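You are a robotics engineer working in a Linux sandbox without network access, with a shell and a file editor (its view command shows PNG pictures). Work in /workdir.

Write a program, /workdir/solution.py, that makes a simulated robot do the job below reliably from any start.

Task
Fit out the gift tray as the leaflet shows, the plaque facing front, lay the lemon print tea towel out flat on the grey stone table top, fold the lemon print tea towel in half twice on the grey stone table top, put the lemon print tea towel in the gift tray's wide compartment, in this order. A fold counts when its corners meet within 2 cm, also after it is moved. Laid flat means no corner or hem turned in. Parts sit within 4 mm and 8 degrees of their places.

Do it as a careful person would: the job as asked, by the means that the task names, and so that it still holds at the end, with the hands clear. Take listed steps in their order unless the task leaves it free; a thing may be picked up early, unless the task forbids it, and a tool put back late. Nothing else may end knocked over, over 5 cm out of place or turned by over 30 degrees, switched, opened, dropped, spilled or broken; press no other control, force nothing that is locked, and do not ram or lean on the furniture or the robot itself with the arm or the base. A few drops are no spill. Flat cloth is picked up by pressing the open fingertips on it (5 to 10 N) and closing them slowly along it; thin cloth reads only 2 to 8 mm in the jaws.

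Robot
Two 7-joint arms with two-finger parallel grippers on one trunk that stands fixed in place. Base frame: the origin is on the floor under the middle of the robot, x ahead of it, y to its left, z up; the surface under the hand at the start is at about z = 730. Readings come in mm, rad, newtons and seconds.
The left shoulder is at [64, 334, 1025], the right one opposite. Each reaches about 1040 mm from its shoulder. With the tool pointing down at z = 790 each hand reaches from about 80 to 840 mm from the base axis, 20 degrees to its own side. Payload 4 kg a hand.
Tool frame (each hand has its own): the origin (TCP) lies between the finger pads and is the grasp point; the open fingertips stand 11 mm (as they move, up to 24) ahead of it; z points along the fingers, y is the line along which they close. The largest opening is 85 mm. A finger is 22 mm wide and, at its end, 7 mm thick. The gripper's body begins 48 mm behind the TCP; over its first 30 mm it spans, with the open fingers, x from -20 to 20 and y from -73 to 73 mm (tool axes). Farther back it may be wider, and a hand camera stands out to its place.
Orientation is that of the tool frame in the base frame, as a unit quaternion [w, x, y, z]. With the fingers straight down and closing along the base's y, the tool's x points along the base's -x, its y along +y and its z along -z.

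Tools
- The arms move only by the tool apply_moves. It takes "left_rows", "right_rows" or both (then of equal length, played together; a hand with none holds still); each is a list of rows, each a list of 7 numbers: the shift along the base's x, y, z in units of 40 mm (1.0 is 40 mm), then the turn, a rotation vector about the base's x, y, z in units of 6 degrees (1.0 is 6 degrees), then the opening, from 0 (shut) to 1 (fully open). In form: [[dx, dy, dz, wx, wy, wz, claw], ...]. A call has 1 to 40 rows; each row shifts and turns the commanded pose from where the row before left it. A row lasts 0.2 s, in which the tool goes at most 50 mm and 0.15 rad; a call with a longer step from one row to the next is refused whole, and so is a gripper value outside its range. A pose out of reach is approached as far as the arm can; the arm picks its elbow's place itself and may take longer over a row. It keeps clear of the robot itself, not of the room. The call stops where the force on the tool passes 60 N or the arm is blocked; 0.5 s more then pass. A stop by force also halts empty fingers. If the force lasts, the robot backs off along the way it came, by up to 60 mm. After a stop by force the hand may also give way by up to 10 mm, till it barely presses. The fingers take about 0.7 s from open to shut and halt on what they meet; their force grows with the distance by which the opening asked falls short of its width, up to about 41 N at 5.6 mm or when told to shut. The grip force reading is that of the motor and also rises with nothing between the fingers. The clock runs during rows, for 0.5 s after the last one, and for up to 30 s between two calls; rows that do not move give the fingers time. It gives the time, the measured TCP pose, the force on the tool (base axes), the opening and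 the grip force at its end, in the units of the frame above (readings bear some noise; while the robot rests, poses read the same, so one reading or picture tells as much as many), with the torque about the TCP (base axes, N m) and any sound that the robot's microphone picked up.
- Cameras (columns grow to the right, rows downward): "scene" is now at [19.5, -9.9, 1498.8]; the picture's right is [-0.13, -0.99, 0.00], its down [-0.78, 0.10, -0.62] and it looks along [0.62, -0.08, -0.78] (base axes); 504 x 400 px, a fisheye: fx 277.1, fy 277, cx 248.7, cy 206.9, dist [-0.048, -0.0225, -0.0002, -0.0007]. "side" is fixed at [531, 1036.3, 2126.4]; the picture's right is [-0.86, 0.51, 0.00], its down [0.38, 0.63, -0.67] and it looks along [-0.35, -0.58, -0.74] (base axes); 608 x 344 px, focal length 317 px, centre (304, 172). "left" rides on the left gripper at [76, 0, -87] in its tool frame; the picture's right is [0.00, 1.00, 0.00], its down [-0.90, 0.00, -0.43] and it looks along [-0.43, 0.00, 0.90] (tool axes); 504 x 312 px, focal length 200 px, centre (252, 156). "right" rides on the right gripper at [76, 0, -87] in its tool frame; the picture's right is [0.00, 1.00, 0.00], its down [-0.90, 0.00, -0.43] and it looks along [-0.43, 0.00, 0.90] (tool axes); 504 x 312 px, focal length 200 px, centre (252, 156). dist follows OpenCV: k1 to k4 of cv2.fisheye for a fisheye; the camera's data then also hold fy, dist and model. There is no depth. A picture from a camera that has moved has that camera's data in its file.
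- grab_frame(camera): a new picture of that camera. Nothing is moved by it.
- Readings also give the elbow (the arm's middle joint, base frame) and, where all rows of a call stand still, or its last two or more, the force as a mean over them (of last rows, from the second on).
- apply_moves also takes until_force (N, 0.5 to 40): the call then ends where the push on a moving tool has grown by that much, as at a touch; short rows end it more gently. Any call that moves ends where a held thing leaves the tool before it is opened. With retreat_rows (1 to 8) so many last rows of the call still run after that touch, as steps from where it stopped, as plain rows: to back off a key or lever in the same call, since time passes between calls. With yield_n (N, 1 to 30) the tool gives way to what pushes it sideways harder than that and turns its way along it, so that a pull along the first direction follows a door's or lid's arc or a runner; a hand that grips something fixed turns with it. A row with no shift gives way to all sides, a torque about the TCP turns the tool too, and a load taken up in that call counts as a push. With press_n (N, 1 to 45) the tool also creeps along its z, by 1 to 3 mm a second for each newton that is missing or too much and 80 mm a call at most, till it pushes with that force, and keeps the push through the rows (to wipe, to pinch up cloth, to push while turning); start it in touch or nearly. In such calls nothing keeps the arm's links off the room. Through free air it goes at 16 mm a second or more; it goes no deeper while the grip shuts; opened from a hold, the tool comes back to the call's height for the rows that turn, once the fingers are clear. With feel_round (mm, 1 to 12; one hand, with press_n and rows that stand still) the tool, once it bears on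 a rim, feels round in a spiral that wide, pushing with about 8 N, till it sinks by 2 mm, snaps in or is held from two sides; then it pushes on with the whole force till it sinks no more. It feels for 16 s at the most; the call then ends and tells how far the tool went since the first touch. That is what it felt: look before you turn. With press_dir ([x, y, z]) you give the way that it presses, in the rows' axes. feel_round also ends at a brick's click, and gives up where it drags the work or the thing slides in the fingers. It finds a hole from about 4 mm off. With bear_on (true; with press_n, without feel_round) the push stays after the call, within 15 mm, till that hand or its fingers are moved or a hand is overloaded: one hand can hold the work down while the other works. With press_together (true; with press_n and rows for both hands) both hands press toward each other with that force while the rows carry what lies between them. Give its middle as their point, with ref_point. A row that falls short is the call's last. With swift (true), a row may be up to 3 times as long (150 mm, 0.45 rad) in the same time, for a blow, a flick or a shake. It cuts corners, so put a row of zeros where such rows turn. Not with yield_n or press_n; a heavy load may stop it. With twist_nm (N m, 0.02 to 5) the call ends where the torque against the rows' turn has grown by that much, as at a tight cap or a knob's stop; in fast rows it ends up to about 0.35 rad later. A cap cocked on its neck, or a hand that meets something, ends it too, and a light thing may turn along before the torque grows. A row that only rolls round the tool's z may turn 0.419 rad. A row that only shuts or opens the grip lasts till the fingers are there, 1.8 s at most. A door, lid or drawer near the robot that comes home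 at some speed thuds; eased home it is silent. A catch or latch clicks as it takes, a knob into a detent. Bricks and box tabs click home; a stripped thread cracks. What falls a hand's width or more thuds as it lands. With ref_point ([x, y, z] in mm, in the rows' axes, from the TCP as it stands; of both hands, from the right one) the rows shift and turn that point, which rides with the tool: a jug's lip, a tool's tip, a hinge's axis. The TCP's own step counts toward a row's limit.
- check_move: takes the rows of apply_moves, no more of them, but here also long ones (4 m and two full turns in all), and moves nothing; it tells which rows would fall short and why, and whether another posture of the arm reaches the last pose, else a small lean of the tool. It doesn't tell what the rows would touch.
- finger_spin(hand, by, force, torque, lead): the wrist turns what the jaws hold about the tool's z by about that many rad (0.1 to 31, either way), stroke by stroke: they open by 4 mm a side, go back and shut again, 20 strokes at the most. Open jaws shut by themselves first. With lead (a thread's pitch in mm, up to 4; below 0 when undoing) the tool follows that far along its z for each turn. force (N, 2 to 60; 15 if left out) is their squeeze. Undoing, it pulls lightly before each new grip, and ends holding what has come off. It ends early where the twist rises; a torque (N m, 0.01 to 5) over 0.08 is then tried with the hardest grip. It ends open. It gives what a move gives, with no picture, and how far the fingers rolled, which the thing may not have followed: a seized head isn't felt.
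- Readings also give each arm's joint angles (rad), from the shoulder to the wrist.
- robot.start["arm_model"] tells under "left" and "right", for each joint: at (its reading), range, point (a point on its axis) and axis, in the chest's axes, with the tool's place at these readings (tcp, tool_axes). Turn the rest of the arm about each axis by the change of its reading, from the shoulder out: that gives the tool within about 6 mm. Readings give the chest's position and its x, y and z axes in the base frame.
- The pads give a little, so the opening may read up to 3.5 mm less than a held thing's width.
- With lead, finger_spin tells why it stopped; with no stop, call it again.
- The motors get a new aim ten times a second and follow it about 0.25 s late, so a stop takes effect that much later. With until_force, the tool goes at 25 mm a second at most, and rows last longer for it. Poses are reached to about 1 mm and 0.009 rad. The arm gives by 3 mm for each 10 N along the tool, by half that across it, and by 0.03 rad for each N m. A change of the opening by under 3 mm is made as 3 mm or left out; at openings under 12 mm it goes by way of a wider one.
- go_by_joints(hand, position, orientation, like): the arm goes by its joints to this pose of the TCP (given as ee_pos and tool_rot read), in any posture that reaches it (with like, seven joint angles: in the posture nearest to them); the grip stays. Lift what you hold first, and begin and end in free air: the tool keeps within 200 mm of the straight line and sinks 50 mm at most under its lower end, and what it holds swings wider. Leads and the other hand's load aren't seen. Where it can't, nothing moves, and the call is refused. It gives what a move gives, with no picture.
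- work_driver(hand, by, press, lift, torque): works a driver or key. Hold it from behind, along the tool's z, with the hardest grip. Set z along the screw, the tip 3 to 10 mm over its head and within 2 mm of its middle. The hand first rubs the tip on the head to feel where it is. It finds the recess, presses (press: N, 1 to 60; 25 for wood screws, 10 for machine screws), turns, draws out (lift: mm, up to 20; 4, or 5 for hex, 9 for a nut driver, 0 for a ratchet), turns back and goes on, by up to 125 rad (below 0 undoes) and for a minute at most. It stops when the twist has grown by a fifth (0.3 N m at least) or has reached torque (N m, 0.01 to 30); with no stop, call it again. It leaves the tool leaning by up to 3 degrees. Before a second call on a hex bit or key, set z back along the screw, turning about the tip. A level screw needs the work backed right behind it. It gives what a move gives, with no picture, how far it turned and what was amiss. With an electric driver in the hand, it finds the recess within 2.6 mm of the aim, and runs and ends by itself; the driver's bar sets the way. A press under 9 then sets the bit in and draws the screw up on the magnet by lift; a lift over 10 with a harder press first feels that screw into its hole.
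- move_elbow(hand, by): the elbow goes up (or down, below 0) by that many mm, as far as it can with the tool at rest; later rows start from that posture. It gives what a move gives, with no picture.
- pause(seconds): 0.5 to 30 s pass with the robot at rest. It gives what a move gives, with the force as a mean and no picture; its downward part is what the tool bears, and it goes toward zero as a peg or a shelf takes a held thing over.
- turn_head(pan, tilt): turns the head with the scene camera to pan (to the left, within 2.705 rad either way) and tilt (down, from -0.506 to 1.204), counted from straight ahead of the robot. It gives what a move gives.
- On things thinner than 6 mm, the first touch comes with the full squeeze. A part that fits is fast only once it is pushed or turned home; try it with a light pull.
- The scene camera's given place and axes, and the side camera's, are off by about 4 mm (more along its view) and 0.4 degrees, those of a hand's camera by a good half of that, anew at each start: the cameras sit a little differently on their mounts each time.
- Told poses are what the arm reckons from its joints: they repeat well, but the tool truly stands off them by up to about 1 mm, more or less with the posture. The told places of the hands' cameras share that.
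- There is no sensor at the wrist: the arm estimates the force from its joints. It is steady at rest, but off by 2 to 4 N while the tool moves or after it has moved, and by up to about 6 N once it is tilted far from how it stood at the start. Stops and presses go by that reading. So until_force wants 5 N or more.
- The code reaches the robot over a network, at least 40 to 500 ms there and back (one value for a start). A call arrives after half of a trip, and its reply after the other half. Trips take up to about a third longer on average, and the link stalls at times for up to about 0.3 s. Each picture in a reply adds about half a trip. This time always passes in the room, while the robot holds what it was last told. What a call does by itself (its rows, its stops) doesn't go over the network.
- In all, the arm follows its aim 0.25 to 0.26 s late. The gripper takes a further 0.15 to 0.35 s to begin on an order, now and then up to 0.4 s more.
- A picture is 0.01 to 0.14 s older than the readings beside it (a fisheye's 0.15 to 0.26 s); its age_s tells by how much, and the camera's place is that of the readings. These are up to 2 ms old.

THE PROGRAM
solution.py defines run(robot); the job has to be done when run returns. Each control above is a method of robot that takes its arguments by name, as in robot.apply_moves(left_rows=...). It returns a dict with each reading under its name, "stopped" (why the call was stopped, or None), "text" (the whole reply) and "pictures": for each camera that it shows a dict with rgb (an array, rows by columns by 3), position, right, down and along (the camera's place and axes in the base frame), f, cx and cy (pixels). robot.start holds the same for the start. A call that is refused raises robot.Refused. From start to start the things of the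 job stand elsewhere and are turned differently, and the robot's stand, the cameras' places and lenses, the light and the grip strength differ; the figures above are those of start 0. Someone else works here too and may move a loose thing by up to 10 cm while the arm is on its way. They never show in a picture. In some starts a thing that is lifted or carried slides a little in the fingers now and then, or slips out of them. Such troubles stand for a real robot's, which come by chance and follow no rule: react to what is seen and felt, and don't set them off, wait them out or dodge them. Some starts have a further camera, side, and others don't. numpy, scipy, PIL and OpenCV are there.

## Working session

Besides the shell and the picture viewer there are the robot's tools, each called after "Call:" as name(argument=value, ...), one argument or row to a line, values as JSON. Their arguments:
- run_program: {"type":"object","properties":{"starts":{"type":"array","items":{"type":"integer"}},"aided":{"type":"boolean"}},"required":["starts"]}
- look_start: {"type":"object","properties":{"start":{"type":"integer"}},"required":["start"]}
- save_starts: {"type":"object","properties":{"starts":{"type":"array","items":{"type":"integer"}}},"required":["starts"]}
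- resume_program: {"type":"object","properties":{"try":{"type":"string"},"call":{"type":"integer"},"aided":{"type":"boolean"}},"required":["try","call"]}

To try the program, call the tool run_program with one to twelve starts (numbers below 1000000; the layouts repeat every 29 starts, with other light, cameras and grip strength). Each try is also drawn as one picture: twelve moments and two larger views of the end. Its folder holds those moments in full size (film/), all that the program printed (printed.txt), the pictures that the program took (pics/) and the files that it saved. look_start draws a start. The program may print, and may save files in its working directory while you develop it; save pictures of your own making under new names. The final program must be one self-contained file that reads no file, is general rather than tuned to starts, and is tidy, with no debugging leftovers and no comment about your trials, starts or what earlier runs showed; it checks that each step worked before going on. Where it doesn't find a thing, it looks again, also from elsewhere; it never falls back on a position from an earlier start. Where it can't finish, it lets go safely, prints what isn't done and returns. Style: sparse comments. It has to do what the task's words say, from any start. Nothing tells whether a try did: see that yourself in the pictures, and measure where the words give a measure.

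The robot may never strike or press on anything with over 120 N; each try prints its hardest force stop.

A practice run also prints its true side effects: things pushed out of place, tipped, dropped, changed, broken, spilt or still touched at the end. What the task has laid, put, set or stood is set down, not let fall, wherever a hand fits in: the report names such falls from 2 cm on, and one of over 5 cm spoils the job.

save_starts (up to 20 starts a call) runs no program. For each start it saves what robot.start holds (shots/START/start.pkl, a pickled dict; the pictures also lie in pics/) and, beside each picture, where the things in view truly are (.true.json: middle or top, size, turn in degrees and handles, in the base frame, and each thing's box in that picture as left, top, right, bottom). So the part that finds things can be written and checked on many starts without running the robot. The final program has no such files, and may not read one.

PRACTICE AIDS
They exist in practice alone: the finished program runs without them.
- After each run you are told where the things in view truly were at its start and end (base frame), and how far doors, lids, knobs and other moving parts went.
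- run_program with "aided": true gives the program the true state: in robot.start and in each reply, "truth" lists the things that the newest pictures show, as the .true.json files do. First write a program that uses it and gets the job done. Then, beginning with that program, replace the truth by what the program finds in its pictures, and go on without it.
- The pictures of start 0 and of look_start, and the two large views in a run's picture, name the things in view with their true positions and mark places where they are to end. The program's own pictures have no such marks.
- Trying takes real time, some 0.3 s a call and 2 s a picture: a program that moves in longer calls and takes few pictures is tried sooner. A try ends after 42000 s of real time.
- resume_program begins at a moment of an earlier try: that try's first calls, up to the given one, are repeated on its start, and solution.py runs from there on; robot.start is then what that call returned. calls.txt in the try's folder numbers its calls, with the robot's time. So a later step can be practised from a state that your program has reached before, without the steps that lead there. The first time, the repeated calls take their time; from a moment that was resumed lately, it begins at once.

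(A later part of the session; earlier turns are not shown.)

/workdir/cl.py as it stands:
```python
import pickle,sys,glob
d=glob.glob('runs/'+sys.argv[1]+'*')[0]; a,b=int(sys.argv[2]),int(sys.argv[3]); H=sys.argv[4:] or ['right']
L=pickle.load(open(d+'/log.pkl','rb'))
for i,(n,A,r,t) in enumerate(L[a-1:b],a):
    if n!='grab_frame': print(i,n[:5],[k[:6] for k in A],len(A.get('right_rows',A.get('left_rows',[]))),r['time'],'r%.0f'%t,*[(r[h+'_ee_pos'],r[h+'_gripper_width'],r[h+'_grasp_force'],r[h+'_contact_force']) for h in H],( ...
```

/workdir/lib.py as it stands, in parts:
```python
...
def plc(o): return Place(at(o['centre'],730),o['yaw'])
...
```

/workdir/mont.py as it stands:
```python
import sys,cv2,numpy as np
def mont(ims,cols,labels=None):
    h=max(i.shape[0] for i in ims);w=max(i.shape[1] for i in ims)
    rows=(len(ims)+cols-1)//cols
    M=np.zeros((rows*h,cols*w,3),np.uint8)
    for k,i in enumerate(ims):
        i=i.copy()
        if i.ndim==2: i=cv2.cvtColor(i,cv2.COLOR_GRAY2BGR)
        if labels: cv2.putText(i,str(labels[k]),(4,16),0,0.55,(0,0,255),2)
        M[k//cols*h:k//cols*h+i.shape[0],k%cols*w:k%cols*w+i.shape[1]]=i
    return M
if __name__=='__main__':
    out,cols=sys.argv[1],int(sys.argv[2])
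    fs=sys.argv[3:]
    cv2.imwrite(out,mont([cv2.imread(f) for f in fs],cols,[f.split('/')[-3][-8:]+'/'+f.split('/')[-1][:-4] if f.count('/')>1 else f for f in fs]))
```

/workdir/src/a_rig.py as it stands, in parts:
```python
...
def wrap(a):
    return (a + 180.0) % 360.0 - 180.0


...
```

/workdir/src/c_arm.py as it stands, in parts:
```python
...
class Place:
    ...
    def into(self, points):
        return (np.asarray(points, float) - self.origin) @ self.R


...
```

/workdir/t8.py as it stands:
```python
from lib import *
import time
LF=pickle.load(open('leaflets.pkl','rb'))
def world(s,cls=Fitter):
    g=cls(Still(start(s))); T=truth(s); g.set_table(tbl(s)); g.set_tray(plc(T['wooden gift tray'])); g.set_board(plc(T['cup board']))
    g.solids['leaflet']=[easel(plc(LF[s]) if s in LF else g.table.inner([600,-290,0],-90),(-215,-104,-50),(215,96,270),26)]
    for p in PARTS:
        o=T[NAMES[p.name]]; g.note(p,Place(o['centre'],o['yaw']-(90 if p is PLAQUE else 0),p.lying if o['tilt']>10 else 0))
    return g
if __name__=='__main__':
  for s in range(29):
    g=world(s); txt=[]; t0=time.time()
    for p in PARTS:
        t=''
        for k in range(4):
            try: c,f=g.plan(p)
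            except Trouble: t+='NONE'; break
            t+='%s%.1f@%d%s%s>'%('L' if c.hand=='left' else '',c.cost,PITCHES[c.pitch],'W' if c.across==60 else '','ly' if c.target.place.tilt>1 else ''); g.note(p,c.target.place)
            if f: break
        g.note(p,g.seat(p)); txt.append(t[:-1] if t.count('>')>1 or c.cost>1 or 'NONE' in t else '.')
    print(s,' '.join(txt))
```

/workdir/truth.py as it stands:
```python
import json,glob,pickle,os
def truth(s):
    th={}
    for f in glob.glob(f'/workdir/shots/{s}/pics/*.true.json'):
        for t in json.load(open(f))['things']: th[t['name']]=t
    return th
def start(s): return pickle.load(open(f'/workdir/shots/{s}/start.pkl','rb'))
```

```bash
cd /workdir && for s in 111 114; do echo == $s; sed '/^TOWEL/q' runs/023_start$s/out.txt | cut -c1-130 | sed 's/, /,/g' | tr '\n' ';' | tr -s ' '; echo; done
```

```text
== 111
divider r cost 0.0 0 w6 seat c23; see [-0.9,1.2,0.0]; down False 13.5 ['press_n','feel_round'];divider r cost 0.0 0 w6 seat c44; see [-1.2,1.8,18.0] tilt9/0; ! 54 ['stopped in row 9 (right hand): the held thing left the tool; the commanded pose is now the measured one']; TROUBLE ing slips out of the fingers c54 [160.0,-454.0,135.0] 0.0; peer 0.97 [-12.0,-8.6,2.4] tilt91/90; TROUBLE divider cannot be reached c64 [84.0,-421.0,108.0] 85.1; peer 0.97 [-12.0,-8.6,2.4] tilt91/90; TROUBLE divider cannot be reached c72 [84.0,-421.0,108.0] 85.1; peer 0.97 [-12.0,-9.4,2.4] tilt91/90; TROUBLE divider cannot be reached c80 [84.0,-422.0,109.0] 85.1; peer 0.97 [-12.0,-9.6,2.4] tilt91/90; TROUBLE divider cannot be reached c88 [84.0,-422.0,109.0] 85.1; peer 0.97 [-12.0,-8.9,2.4] tilt91/90; TROUBLE divider cannot be reached c96 [83.0,-422.0,110.0] 85.1; peer 0.97 [-12.0,-7.7,2.3] tilt91/90; TROUBLE divider cannot be reached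 c104 [83.0,-422.0,110.0] 85.1; peer 0.97 [-12.0,-7.7,2.3] tilt91/90; TROUBLE divider cannot be reached c112 [82.0,-422.0,110.0] 85.1; peer 0.97 [-12.0,-8.7,2.3] tilt91/90; TROUBLE divider cannot be reached c120 [82.0,-422.0,111.0] 85.1;TRAY FAILED the divider is not in its place;DONE t 287.1 real 595;TOWEL;
== 114
divider r cost 0.0 0 w6 seat c33; see [-0.4,2.3,0.0]; down True -0.4 []; seated True [0.0,1.0,0.0] 0;plaque r cost 2.2 20 w4 bench0 c56; see [2.6,0.8,0.0];plaque r cost 0.0 0 w4 seat c72; see [0.9,-0.0,0.0]; down True 0.2 []; seated True [1.0,-1.0,0.0] 0;candle r cost 0.0 10 w39 seat c104; see [0.3,-0.1,1.0]; down True -0.4 []; seated True [1.0,-0.0,2.0] 0;green cup r cost 0.0 0 w41 seat c129; see [0.2,-0.2,0.0]; down True -0.1 []; seated True [1.0,-0.0,0.0] 0;stock ['blue cup'];yellow cup l cost 4.4 30 w41 bench0 c151; unconfirmed 0.57 [-2.6,-12.3,0.0] true [0.6,0.0,-0.3] tilt78/79; TROUBLE yellow cup is not where it was c155 [215.0,-364.0,349.0] 85.3; peer 0.97 [0.7,-0.6,-0.3] tilt78/79;yellow cup l cost 4.4 30 w41 bench0 c165; unconfirmed 0.57 [-4.9,-13.4,0.0] true [0.7,-0.6,-0.3] tilt78/79; TROUBLE yellow cup is not where it was c170 [216.0,-363.0,350.0] 85.3; peer 0.97 [0.8,-0.9,-0.3] tilt78/79;yellow cup l cost 4.4 30 w41 bench0 c181; unconfirmed 0.57 [-1.9,-12.9,0.0] true [0.8,-0.9,-0.3] tilt78/79; TROUBLE yellow cup is not where it was c185 [216.0,-363.0,350.0] 85.3; peer 0.97 [0.9,-0.6,-0.3] tilt78/79;yellow cup l cost 4.4 30 w41 bench0 c196; unconfirmed 0.54 [-0.8,-13.0,0.0] true [0.9,-0.6,-0.3] tilt78/79; TROUBLE yellow cup is not where it was c200 [215.0,-363.0,351.0] 85.3; peer 0.97 [1.0,-0.8,-0.3] tilt78/79;yellow cup l cost 4.4 30 w41 bench0 c211; unconfirmed 0.56 [-1.3,-13.4,0.0] true [1.0,-0.8,-0.3] tilt78/79; TROUBLE yellow cup is not where it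 was c216 [216.0,-363.0,352.0] 85.3; peer 0.97 [0.9,-0.6,-0.3] tilt78/79;yellow cup l cost 4.4 30 w41 bench0 c227; unconfirmed 0.56 [-3.1,-13.5,0.0] true [0.9,-0.6,-0.3] tilt78/79; TROUBLE yellow cup is not where it was c231 [216.0,-362.0,353.0] 85.3; peer 0.97 [1.0,-0.7,-0.3] tilt78/79;yellow cup l cost 4.4 30 w41 bench0 c242; unconfirmed 0.55 [-1.0,-13.2,0.0] true [1.0,-0.7,-0.3] tilt78/79; TROUBLE yellow cup is not where it was c247 [216.0,-362.0,354.0] 85.3; peer 0.97 [1.0,-0.6,-0.3] tilt78/79;yellow cup l cost 4.4 30 w41 bench0 c258; unconfirmed 0.57 [-0.9,-12.2,0.0] true [1.0,-0.6,-0.3] tilt78/79; TROUBLE yellow cup is not where it was c262 [216.0,-362.0,355.0] 85.3; peer 0.97 [1.0,-0.9,-0.3] tilt78/79;yellow cup l cost 4.4 30 w41 bench0 c273; unconfirmed 0.56 [-0.9,-12.6,0.0] true [1.0,-0.9,-0.3] tilt78/79; TROUBLE yellow cup is not where it was c278 [216.0,-362.0,355.0] 85.3; peer 0.97 [0.8,-0.7,-0.3] tilt78/79;yellow cup l cost 4.4 30 w41 bench0 c291; unconfirmed 0.58 [-3.4,-12.7,0.0] true [0.8,-0.7,-0.3] tilt78/79; TROUBLE yellow cup is not where it was c295 [216.0,-363.0,349.0] 85.3;TRAY FAILED the yellow cup is not in its place;DONE t 683.0 real 1401;TOWEL;
```

```bash
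cd /workdir && python cl.py 023_start111 36 56 | cut -c1-170; ls runs/023_start114/pics | sed -n 25,34p | tr '\n' ' '; ls runs/023_start111/pics | head -22| tr '\n' ' '; cat lib.py | head -50; python - <<'E'
import cv2,glob
from mont import mont
f=sorted(glob.glob('runs/023_start114/pics/*left.png'))[1]
g=sorted(glob.glob('runs/023_start111/pics/*right.png'))[6:10]
cv2.imwrite('v/b.png',mont([cv2.imread(x) for x in [f]+g],3,[x[-13:] for x in [f]+g]))
E
```

```text
36 apply ['right_'] 1 76.0 r2 ([414.8, -850.5, 817.6], 5.9, 28.0, [0.6, -0.5, -0.7]) 
37 apply ['right_', 'until_'] 17 80.9 r12 ([415.4, -850.7, 795.3], 5.9, 28.2, [-0.5, -1.0, 1.5]) in row 17 (right hand): the force on the tool change
38 apply ['right_', 'press_', 'press_', 'feel_r'] 5 98.2 r54 ([417.2, -851.0, 793.3], 5.9, 28.4, [-3.6, 1.0, 9.6]) 
39 apply ['right_'] 10 100.9 r8 ([415.3, -750.7, 791.8], 5.9, 28.7, [-0.7, 1.0, 0.3]) 
40 apply ['right_'] 1 101.8 r3 ([418.8, -727.4, 812.2], 5.9, 28.7, [0.5, -2.8, 0.1]) 
41 apply ['right_'] 5 103.7 r5 ([415.2, -753.2, 798.4], 5.9, 28.7, [-0.5, 0.1, 0.1]) 
42 apply ['right_', 'until_'] 1 105.1 r4 ([415.3, -753.6, 791.8], 5.9, 28.9, [-0.1, -0.5, 4.2]) in row 1 (right hand): the force on the tool changed
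43 apply ['right_'] 1 106.5 r3 ([415.3, -753.6, 791.8], 16.0, 0.1, [-0.3, -0.8, 3.0]) 
44 apply ['right_'] 4 108.0 r2 ([415.1, -753.1, 856.0], 16.0, 0.1, [-0.3, -0.4, -0.5]) 
45 apply ['right_'] 4 109.7 r3 ([446.7, -728.2, 905.1], 85.1, 0.1, [-0.5, -0.1, 1.1]) 
47 apply ['right_'] 4 112.1 r4 ([421.9, -751.5, 830.0], 28.1, 0.1, [-0.1, -1.1, 0.4]) 
48 apply ['right_'] 1 113.0 r2 ([421.7, -751.8, 812.7], 28.1, 0.1, [-1.4, -0.1, 1.4]) 
49 apply ['right_'] 1 113.9 r2 ([422.7, -752.2, 810.8], 28.1, 0.0, [0.1, -0.6, 0.4]) 
50 apply ['right_'] 1 114.9 r2 ([422.5, -751.5, 812.5], 28.1, 0.1, [-0.8, -0.8, 0.4]) 
51 apply ['right_', 'until_'] 1 116.9 r4 ([422.1, -751.7, 780.6], 28.1, 0.2, [-0.9, -1.0, 1.2]) 
52 apply ['right_'] 1 118.2 r4 ([422.0, -751.6, 780.2], 5.9, 28.4, [-0.8, -1.4, 1.3]) 
53 apply ['right_'] 2 119.3 r3 ([422.4, -751.5, 804.5], 5.9, 28.5, [-0.2, -1.3, -0.7]) 
54 apply ['right_'] 9 122.0 r7 ([414.9, -849.9, 865.0], 0.0, 23.8, [0.2, -0.6, 0.7]) in row 9 (right hand): the held thing left the tool;
55 apply ['right_'] 1 123.3 r3 ([414.8, -850.1, 865.1], 10.1, 0.0, [0.1, -0.1, 0.9]) 
56 apply ['right_'] 4 125.0 r3 ([414.8, -849.8, 929.2], 10.1, 0.1, [0.5, 0.2, 0.3]) 
041_right.json 041_right.png 044_right.json 044_right.png 055_right.json 055_right.png 066_right.json 066_right.png 070_right.json 070_right.png 000_left.json 000_left.png 000_right.json 000_right.png 000_scene.json 000_scene.png 000_side.json 000_side.png 004_scene.json 004_scene.png 007_right.json 007_right.png 009_scene.json 009_scene.png 012_right.json 012_right.png 013_scene.json 013_scene.png 020_right.json 020_right.png 022_right.json 022_right.png import glob,json,pickle,os,sys
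exec(''.join(open(f).read() for f in sorted(glob.glob('/workdir/src/[a-y]_*.py'))))
from mont import mont
from truth import truth,start
def loadpic(f):
    p=json.load(open(f[:-4]+'.json'))
    p={k:(np.array(v,float) if isinstance(v,list) else v) for k,v in p.items()}
    p['rgb']=cv2.imread(f)[...,::-1].copy()
    return p
def lastrun(k=-1): return sorted(glob.glob('/workdir/runs/*'),key=lambda f:int(os.path.basename(f).split('_')[0]))[k]
def ortho(pic,c,half,res,z):
    a=np.arange(-half,half,res)
    X,Y=np.meshgrid(c[0]-a,c[1]-a,indexing='ij')
    uv=project(pic,np.stack([X,Y,X*0+z],-1)).astype(np.float32)
    return cv2.remap(pic['rgb'],uv[...,0],uv[...,1],cv2.INTER_CUBIC)[...,::-1].copy()
def tbl(s):
    T=truth(s%29)['grey stone table top']; y=T['yaw']-90; return Place(at(T['top'],730)-400*direction(y),y)
def rpose(r,h):
    w,x,y,z=r[h+'_tool_rot']; return np.array(r[h+'_ee_pos']),Rotation.from_quat([x,y,z,w]).as_matrix()
class Still:
    def __init__(s,st): s.start=st
def replay(run,cls,s=None):
    """yields (g, camera, prepared picture, log entry) for each grab_frame of a run"""
    s=int(run.split('start')[1]) if s is None else s; g=cls(Still(start(s%29))); L=pickle.load(open(f'/workdir/runs/{run}/log.pkl','rb'))
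    fs=[f for f in sorted(glob.glob(f'/workdir/runs/{run}/pics/*.png')) if not os.path.basename(f).startswith('000')]; k=0; out=[]
    for e in L:
        g.now.update(e[2])
        if e[0]=='grab_frame':
            if k<len(fs): out.append((e[1]['camera'],fs[k],dict(g.now),e))
            k+=1
    return g,out
def prep(g,o): g.now=o[2]; return g.prepared(o[0],loadpic(o[1]))
def err(a,b): return np.r_[b.into(a.origin)[:2],wrap(a.yaw-b.yaw)].round(1).tolist() if a is not None else None
def plc(o): return Place(at(o['centre'],730),o['yaw'])
NAMES={'divider':'tray divider','plaque':'gift plaque','candle':'citrus candle','green cup':'green gift cup','yellow cup':'yellow gift cup','blue cup':'blue gift cup'}
def tagged(run,cls=None):
    """(g, tag, prepared picture getter, truth) for the right camera's pictures of an aided tray run"""
    s=int(run.split('start')[1]); g,F=replay(run,cls or Finder); g.set_table(tbl(s)); L=pickle.load(open(f'/workdir/runs/{run}/log.pkl','rb'))
    g.mount=next((e[2]['mount'] for e in L if 'mount' in e[2]),np.zeros(6)); T=dict(truth(s%29))
    for o in F:
        T.update({t['name']:t for t in o[3][2].get('truth',[])})
        if o[0]!='right': continue
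        g.set_tray(plc(T['wooden gift tray'])); g.set_board(plc(T['cup board']))
        if 'right' not in g.grey: prep(g,o)
        yield g,o[3][2].get('tag',('',)),(lambda o=o:remounted(prep(g,o),g.mount)),dict(T)
```

View /workdir/v/b.png

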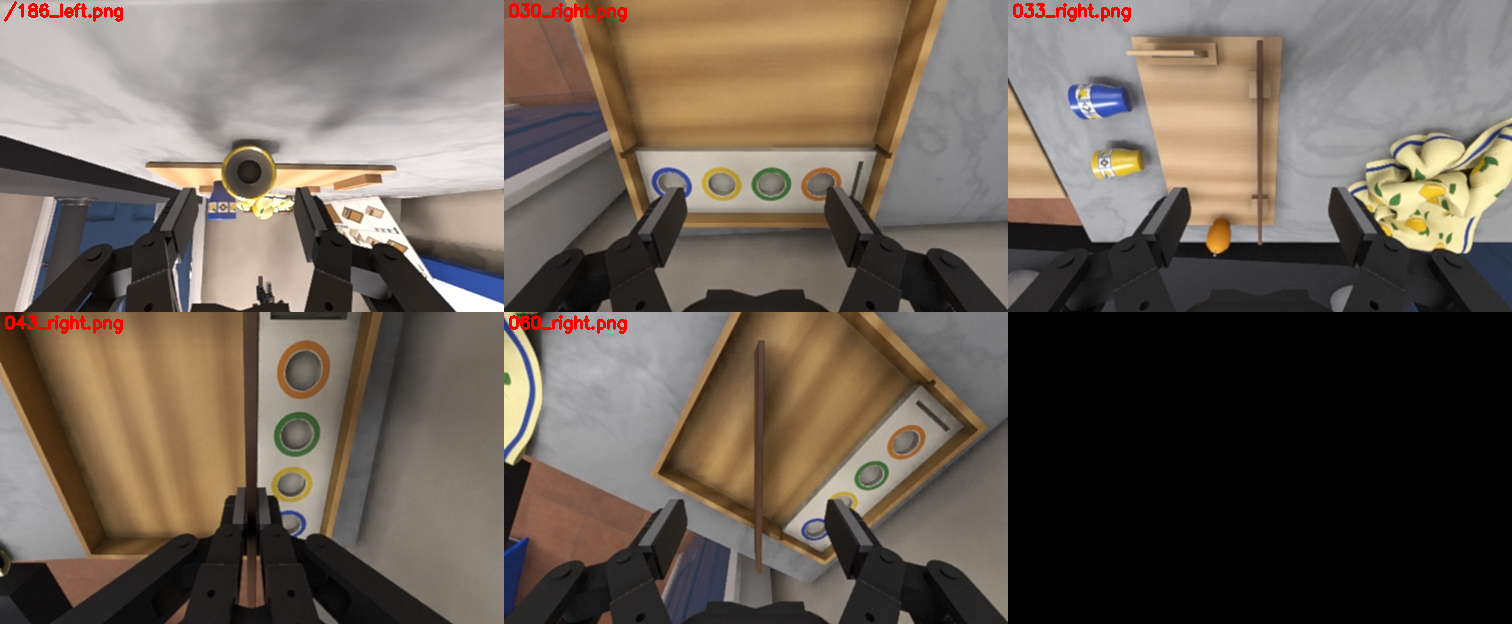

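```bash
cd /workdir && python - <<'E'
from lib import *
L=pickle.load(open('runs/023_start111/log.pkl','rb')); T={}
for i,e in enumerate(L[:60],1):
    T.update({t['name']:t for t in e[2].get('truth') or []})
    if i>=24 and 'right_ee_pos' in e[2]:
        o=T['tray divider']; tr=plc(T['wooden gift tray']); print(i,e[0][:4],tr.into(o['centre']).round(1),round(wrap(o['yaw']-tr.yaw)),o['tilt'],tr.into(e[2]['right_ee_pos']).round(1),tr.origin.round()[:2],end=' | ')
E
grep -h "down False\|TROUBLE" runs/01[6-9]*/out.txt runs/02[0-3]*/out.txt | cut -c1-50 | sed 's/c[0-9]* .*//' | sort | uniq -c | sort -rn | head -20; grep -h -A3 "^divider" runs/01[6-9]*/out.txt runs/02[0-3]*/out.txt | grep down | awk '{printf "%s %s%s; ",$2,$3,$4}'
```

```text
24 appl [-688.  -26.   31.] 4 0 [-690.5   14.2  178.8] [ 415. -796.] | 26 appl [-688.  -26.   31.] 4 0 [-687.   -27.9  104. ] [ 415. -796.] | 27 appl [-688.  -26.   31.] 4 0 [-686.9  -27.5   86. ] [ 415. -796.] | 28 appl [-688.  -26.   31.] 4 0 [-686.8  -27.6   83.7] [ 415. -796.] | 29 appl [-688.  -26.   31.] 4 0 [-686.9  -27.2   51.8] [ 415. -796.] | 30 appl [-687.  -26.   31.] 4 0 [-686.9  -27.5   51.8] [ 415. -796.] | 31 appl [-687.  -26.   55.] 4 0 [-686.7  -27.7   76.2] [ 415. -796.] | 32 appl [ 56.   1. 105.] 0 0 [ 55.8  -1.4 126.5] [ 415. -796.] | 34 appl [55.  1. 67.] 0 0 [55.3 -0.9 88. ] [ 415. -796.] | 35 appl [54.  2. 66.] 0 0 [54.7 -0.  87.2] [ 415. -796.] | 36 appl [55.  2. 67.] 1 0 [54.5 -0.2 87.6] [ 415. -796.] | 37 appl [ 43.1 -53.8  48. ] -1 8 [ 42.6 -61.4  65.3] [ 476. -807.] | 38 appl [ 43.1 -51.8  48. ] -1 8 [ 43.  -59.6  63.3] [ 476. -807.] | 39 appl [-61.9 -52.9  47. ] 36 8 [-57.4 -59.7  61.8] [ 476. -807.] | 40 appl [-68.7 -49.5  67. ] 34 8 [-64.6 -55.9  82.2] [ 478. -789.] | 41 appl [-42.9 -53.8  53. ] 34 8 [-38.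  -60.9  68.4] [ 478. -788.] | 42 appl [-41.9 -53.9  47. ] 34 8 [-37.6 -60.8  61.8] [ 478. -788.] | 43 appl [-40.8 -52.9  47. ] 34 9 [-37.6 -60.8  61.8] [ 478. -788.] | 44 appl [-40.8 -52.9  47. ] 34 9 [-38.1 -61.  126. ] [ 478. -788.] | 45 appl [-40.8 -52.9  47. ] 34 9 [-61.4 -28.1 175.1] [ 478. -788.] | 47 appl [-40.8 -52.9  47. ] 34 9 [-39.4 -54.1 100. ] [ 478. -788.] | 48 appl [-40.8 -52.9  47. ] 34 9 [-39.1 -54.3  82.7] [ 478. -788.] | 49 appl [-40.8 -52.9  47. ] 34 9 [-38.6 -53.4  80.8] [ 478. -788.] | 50 appl [-40.8 -52.9  47. ] 34 9 [-39.4 -53.5  82.5] [ 478. -788.] | 51 appl [-40.8 -52.9  47. ] 34 9 [-39.2 -53.9  50.6] [ 478. -788.] | 52 appl [-39.8 -53.   47. ] 34 8 [-39.3 -54.   50.2] [ 478. -788.] | 53 appl [-39.8 -52.   71. ] 34 8 [-39.4 -53.6  74.5] [ 478. -788.] | 54 appl [ 65.8 -63.5  33. ] -90 91 [ 58.5 -66.3 135. ] [ 478. -788.] | 55 appl [ 65.8 -63.5  33. ] -90 91 [ 58.7 -66.4 135.1] [ 478. -788.] | 56 appl [ 65.8 -63.5  33. ] -90 91 [ 58.4 -66.3 199.2] [ 478. -788.] | 57 appl [ 65.8 -63.5  33. ] -90 91 [ -10.3 -110.5  299.2] [ 478. -788.] | 59 appl [ 65.8 -63.5  33. ] -90 91 [  3.4 -13.6 108.5] [ 478. -788.] | 60 move [ 65.8 -63.5  33. ] -90 91 [  3.6 -13.9 108.3] [ 478. -788.] |      11     TROUBLE candle is not where it was 
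     10     TROUBLE yellow cup is not where it was 
      9     TROUBLE plaque does not sit right 
      8     TROUBLE divider cannot be reached 
      5     TROUBLE ing slips out of the fingers 
      2     TROUBLE plaque cannot be reached 
      2     TROUBLE blue cup is not where it was 
      1     down False 6.2 ['press_n', 'feel_round']
      1     down False 4.9 ['press_n']
      1     down False 4.7 ['press_n']
      1     down False 19.9 ['press_n', 'feel_round']
      1     down False 14.6 ['press_n', 'feel_round']
      1     down False 14.4 ['press_n', 'feel_round']
      1     down False 14.1 ['press_n', 'feel_round']
      1     down False 13.5 ['press_n', 'feel_round']
      1     down False 11.3 ['press_n', 'feel_round']
True 0.1[]; True 0.0[]; True 0.5[]; True 0.1[]; True 0.0[]; True -0.4[]; True -1.2['press_n',; True -0.3[]; True 0.0[]; True 0.0[]; False 14.1['press_n',; True -0.8['press_n',; True -1.6['press_n',; True 4.2['press_n']; True -0.4[]; True -0.0[]; False 14.4['press_n',; True 0.2[]; False 14.6['press_n',; True -1.1['press_n',; False 13.5['press_n',; True -0.4[]; False 11.3['press_n',; True -0.1[]; False 4.9['press_n']; True 0.1[]; True -0.2[]; True -0.1[]; True -0.1[]; 
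```

```bash
cd /workdir && cat src/f_fit.py; grep -h "slid tray\|not to be seen" runs/023*/out.txt | cut -c1-70 | tr -s ' ' | tr '\n' ';'; python - <<'E'
from t8 import *
for s in range(29):
    g=world(s); print(s,g.table.into(g.tray.origin)[:2].round().astype(int).tolist(),round(wrap(g.tray.yaw-g.table.yaw)),'r',g.table.into([0,0,0])[:2].round().astype(int).tolist(),round(g.table.yaw),'lf',g.table.into(LF[s]['centre'])[:2].round().astype(int).tolist() if s in LF else '',end=' | ')
E
```

```text
def sampled(image, uv):
    """Values of an image at pixels; 0 outside it."""
    flat = uv.reshape(-1, 2).astype(np.float32)
    padded = np.resize(flat, (-(-len(flat) // 1024), 1024, 2))
    return cv2.remap(np.asarray(image, np.float32), padded, None, cv2.INTER_LINEAR).ravel()[:len(flat)].reshape(uv.shape[:-1])


def ramp(value, low, high):
    return np.clip((value - low) / (high - low), 0, 1)


def grid_of(*axes):
    return np.stack(np.meshgrid(*axes, indexing="ij"), -1).reshape(-1, len(axes)).astype(float)


def turns(axis, degrees):
    return Rotation.from_rotvec(np.radians(degrees)[:, None] * np.asarray(axis, float)).as_matrix()


def laid_out(guesses, points):
    """Points as they lie in each of the frames (x, y, yaw)."""
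    return points @ turns(UP, guesses[:, 2]).transpose(0, 2, 1) + (guesses * [1, 1, 0])[:, None]


def best_of(score, guesses):
    values = np.concatenate([score(part) for part in np.array_split(guesses, len(guesses) // 1500 + 1)])
    return guesses[values.argmax()]


def climb(score, guess, steps, halvings=4):
    """Pattern search for the highest score; gives the place and the score."""
    moves = grid_of(*[(0, -step, step) for step in steps])
    for _ in range(40):
        values = score(guess + moves)
        guess = guess + moves[values.argmax()]
        if values.argmax() == 0:
            moves, halvings = moves / 2, halvings - 1
            if halvings < 0:
                break
    return guess, float(values.max())


def edge(a, b, normal, count):
    """Probes (point, normal) along a straight edge."""
    return np.c_[np.linspace(a, b, count), np.tile(unit(normal), (count, 1))]


def rectangle(middle, half, counts, outward=1):
    probes = []
    for axis, sign in ((0, 1), (0, -1), (1, 1), (1, -1)):
        out, along = sign * np.eye(3)[axis], np.eye(3)[1 - axis] * (half[1 - axis] - 2)
        probes.append(edge(middle + out * half[axis] - along, middle + out * half[axis] + along, outward * out, counts[axis]))
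    return np.vstack(probes)


def contrast(views, place, probes, reach):
    """Scores frames (x, y, yaw within place) by how the images fall across the probes."""
    sides = np.vstack([probes[:, :3] - reach * probes[:, 3:], probes[:, :3] + reach * probes[:, 3:]])

    def score(guesses):
        points, total = place.out(laid_out(guesses, sides)), 0
        for pic, image in views:
            uv = project(pic, points).reshape(len(guesses), 2, -1, 2)
            values = sampled(image, uv)
            total = total + (np.tanh(3 * (values[:, 0] - values[:, 1])) * sampled(pic["free"], uv).min(1)).mean(1)
        return total / len(views)
    return score


def falls(pic, image, points, normals, reach):
    """Where along each normal the image falls most steeply, and whether it does so clearly and in full view."""
    steps = np.linspace(-reach, reach, 33)
    uv = project(pic, points[:, None] + steps[:, None] * normals[:, None])
    values = sampled(image, uv)
    fall = -ndimage.gaussian_filter1d(values, 2.0, axis=1, order=1, mode="nearest")
    peak = np.maximum(fall - 0.7 * fall.max(1, keepdims=True), 1e-12) * (abs(np.arange(33) - fall.argmax(1)[:, None]) < 6)
    offsets = peak @ steps / peak.sum(1)
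    return offsets, (sampled(pic["free"], uv).min(1) > 0.99) & (fall.max(1) > 0.012) & (abs(offsets) < 0.8 * reach)


def snapped(views, place, probes, reaches):
    """Moves a frame till its probes lie on edges; gives it with each view's edge points and which of them fit."""
    for reach in reaches:
        points, normals = place.out(probes[:, :3]), probes[:, 3:] @ place.R.T
        offsets, clear = map(np.array, zip(*(falls(pic, image, points, normals, reach) for pic, image in views)))
        slope = np.c_[normals[:, :2], np.radians(np.cross(points - place.origin, normals)[:, 2])]
        shift = np.zeros(3)
        for scale in (1, 0.5, 0.25, 0.15, 0.15):
            weight = clear / (1 + ((offsets - slope @ shift) / (scale * reach)) ** 2) ** 2
            shift = np.linalg.solve(slope.T * weight.sum(0) @ slope + 0.3 * np.eye(3), slope.T @ (weight * offsets).sum(0))
        place = Place(place.origin + at(shift, 0), place.yaw + shift[2])
    return place, points + offsets[..., None] * normals, clear & (abs(offsets - slope @ shift) < 0.25 * reach)
 slid tray seen [0.8, 0.0, 0.3] 383 -89 F 6 ; slid tray seen [8.1, -10.0, 5.3] 393 83 F 8 ; slid tray seen [0.9, -0.7, 0.2] 490 -72 F 3 ; slid tray seen [2.4, 1.7, -0.4] 486 72 F 5 ; slid tray seen [1.0, 0.1, -0.3] 410 18 F 3 ; raise Trouble("the tray is not to be seen");<run_path>.Trouble: the tray is not to be seen; slid tray seen [1.3, 0.2, -0.1] 517 -70 F 4 ; raise Trouble("the tray is not to be seen");<run_path>.Trouble: the tray is not to be seen; slid tray seen [-0.3, 0.4, 0.1] 215 10 F 2 ; slid tray seen [-0.3, -0.4, 0.4] 212 -9 F 4 ; slid tray seen [0.8, -0.3, 0.3] 536 -81 F 3 ; slid tray seen [0.8, 0.2, 0.4] 540 78 F 3 ; slid tray seen [0.5, 0.4, -0.3] 278 -80 F 3 ; slid tray seen [3.2, 1.0, -0.4] 278 80 F 4 ; slid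 tray seen [1.5, -0.4, 0.5] 524 -41 F 8 ; slid tray seen [2.3, -1.6, 2.2] 524 39 F 4 ; slid tray seen [1.4, -0.4, -0.3] 429 -72 F 4 ; raise Trouble("the tray is not to be seen");<run_path>.Trouble: the tray is not to be seen; slid tray seen [3.9, -3.7, 1.7] 229 -7 F 4 ; slid tray seen [2.6, -0.8, -0.1] 230 5 F 2 ; slid tray seen [1.3, -0.3, 0.2] 229 10 F 4 ; slid tray seen [1.0, -0.6, 0.1] 227 -11 F 4 ; slid tray seen [1.2, -0.7, 0.3] 466 -98 F 3 ; slid tray seen [3.7, -1.9, 2.3] 466 95 F 5 ;0 [223, -415] 172 r [-229, 373] 1 lf [619, -304] | 1 [250, -415] 163 r [-233, 101] 3 lf [575, -278] | 2 [233, -395] -131 r [-210, 344] -4 lf  | 3 [183, -416] -96 r [-218, 229] 5 lf [586, -343] | 4 [185, -410] -83 r [-191, 436] 4 lf [567, -268] | 5 [241, -383] -101 r [-200, 317] 2 lf  | 6 [246, -392] -78 r [-229, 112] 1 lf [603, -262] | 7 [243, -434] -2 r [-222, 258] -5 lf [636, -352] | 8 [230, -420] -87 r [-260, 86] 2 lf [622, -312] | 9 [223, -416] -166 r [-192, 65] 0 lf  | 10 [248, -430] 177 r [-194, 63] 2 lf [673, -276] | 11 [240, -393] -89 r [-223, 445] -5 lf [624, -241] | 12 [220, -397] -75 r [-209, 350] 4 lf [564, -272] | 13 [235, -393] -97 r [-228, 77] 5 lf [628, -356] | 14 [189, -404] -84 r [-203, 227] 0 lf [629, -272] | 15 [211, -397] -100 r [-234, 300] -5 lf [582, -298] | 16 [282, -418] 171 r [-208, 237] 0 lf [626, -247] | 17 [230, -420] -86 r [-197, 260] -2 lf [560, -254] | 18 [282, -407] -86 r [-215, 156] 4 lf [589, -283] | 19 [220, -392] -101 r [-200, 425] 6 lf [574, -360] | 20 [195, -407] -86 r [-208, 291] -2 lf  | 21 [237, -408] -10 r [-212, 40] -2 lf [610, -286] | 22 [222, -416] -93 r [-228, 372] -5 lf [629, -334] | 23 [306, -423] -86 r [-234, 101] 5 lf  | 24 [167, -403] -94 r [-191, 420] 4 lf [581, -228] | 25 [238, -387] -88 r [-198, 411] 7 lf  | 26 [233, -394] -85 r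 [-202, 418] -3 lf [601, -297] | 27 [245, -426] -92 r [-226, 116] 2 lf [629, -270] | 28 [260, -386] -103 r [-209, 27] -2 lf  | 
```

```bash
cd /workdir && for r in 027 028 029 030 031; do echo "== $r"; grep -v "^\[\|^lead\|^start" runs/${r}_start66/out.txt | sed 's/ c=[0-9]* t=[0-9]* r=[0-9]*//; s/, /,/g' | cut -c1-110 | grep -v "^  "; done; sed -n '/^def run/,$p' runs/031_start66/solution.py | tail -14 | cut -c1-250; sed -n '/^def run(robot):$/,$p' runs/032_start66/solution.py | tail -8 | cut -c1-250
```

```text
== 027
pinch [[373,69,3],[372,70,1],[99,71,1],[103,70,5]] 0.46 3.6 2.0
laid [[196,25,1],[159,95,1],[113,185,20],[198,25,6]] 0.26 3.6 2.0
up [[190,24,1],[159,94,1],[111,186,15],[190,25,6]] 0.26 29.6 30.0
== 028
pinch [[372,84,3],[367,84,1],[98,90,1],[102,90,4]] 0.44 3.6 4.8
lift [[356,89,3],[352,89,1],[115,91,1],[119,92,4]] 0.4 3.6 4.8
lift [[283,89,3],[278,88,1],[181,90,31],[172,92,38]] 0.19 3.6 4.8
laid [[138,10,1],[118,18,3],[190,20,6],[192,21,9]] 0.3 4.0 4.8
up [[127,17,1],[108,24,3],[179,24,5],[180,26,9]] 0.32 30.0 29.6
== 029
pinch [[377,88,2],[372,88,1],[103,88,1],[109,88,5]] 0.45 4.0 6.0
laid [[171,17,1],[152,22,1],[148,18,2],[149,21,5]] 0.25 4.4 6.4
up [[171,18,1],[152,23,1],[148,20,2],[149,22,5]] 0.26 30.0 30.0
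{'left': ([291.6,221.6,45.0],89.7),'right': ([290.4,36.1,45.0],-90.3)}
== 030
pinch [[377,88,2],[372,87,1],[106,83,1],[131,85,5]] 0.45 4.8 6.0
laid [[202,17,1],[181,24,1],[177,20,2],[238,33,8]] 0.24 4.0 6.8
up [[202,18,1],[182,24,1],[177,20,2],[235,31,9]] 0.27 40.0 40.4
{'left': ([320.6,229.6,47.0],89.7),'right': ([319.4,28.1,47.0],-90.3)}
== 031
pinch [[374,86,2],[370,86,1],[101,90,1],[107,90,5]] 0.45 4.0 4.8
laid [[179,16,1],[166,20,1],[160,18,2],[160,21,6]] 0.24 4.0 5.2
up [[177,15,1],[164,20,1],[159,17,2],[159,20,6]] 0.26 50.0 50.4
edge [[167,17,1],[155,22,1],[149,20,2],[154,23,6]] 0.22 4.0 12.8
757.0
laid [[140,27,1],[140,31,3],[135,26,4],[157,17,8]] 0.24 4.0 4.8
open [[137,28,1],[138,32,3],[132,28,4],[151,19,8]] 0.26 85.2 85.2
def run(robot):
    g,yaws,path=fold2(robot)
    if max(gaps(g))>30: return
    U=g.table.R[:,0]; crease=np.median(g.table.into(cor(g))[:,0])+157; opening=54
    tips={h:at(g.tip(h)+(crease-42-g.table.into(g.tip(h))[0])*U,g.floor()) for h in HANDS}
    poses={h:(at(tips[h]+opening/2*U,g.floor()+TIP),tool(yaws[h])) for h in HANDS}; slides={h:opening/2*np.sign(R[:,1]@U) for h,(_,R) in poses.items()}
    g.pinch(poses,opening,slides,7,3.5); snaps(g,'edge'); P(tw(g)['top_z'])
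    hang=117; path=[(-160,hang+45)]+g.drape(-160,hang-80,hang)[:-2]+[(25,17),(37,14)]
    g.carry(g.moving(tips,yaws,0,g.fold_place(),path),24); snaps(g,'laid'); P([L(g.force(h)) for h in HANDS],tw(g)['top_z'])
    g.grip(HANDS,85,rows=1); snaps(g,'open'); P(gaps(g),tw(g)['top_z'],L(g.table.into(tw(g)['corners']),0))
    lay_rolled(g,tips,yaws,place,35,12)
    if max(gaps(g))>30: return
    tips=regrip(g,yaws,place)
    if min(map(g.width,HANDS))<1.5: return
    lay_rolled(g,tips,yaws,place,28,12)
    q=place.into(tw(g)['corners']); q=q[np.argsort(q[:,0])[2:]]; t=place.into(g.tip('right')); p=place.out([q[np.argmin(abs(q[:,1]-t[1])),0]-3,t[1],TIP]); R=tool(yaws['right'])
    g.move({'right':[(p+30*UP-14*place.R[:,0],R,0),(p+18*UP-12*place.R[:,0],R),(p+12*UP,R)]},step=12); g.touch('right',p); report(g,'press')
    g.go('right',p+35*UP); report(g,'end')
```

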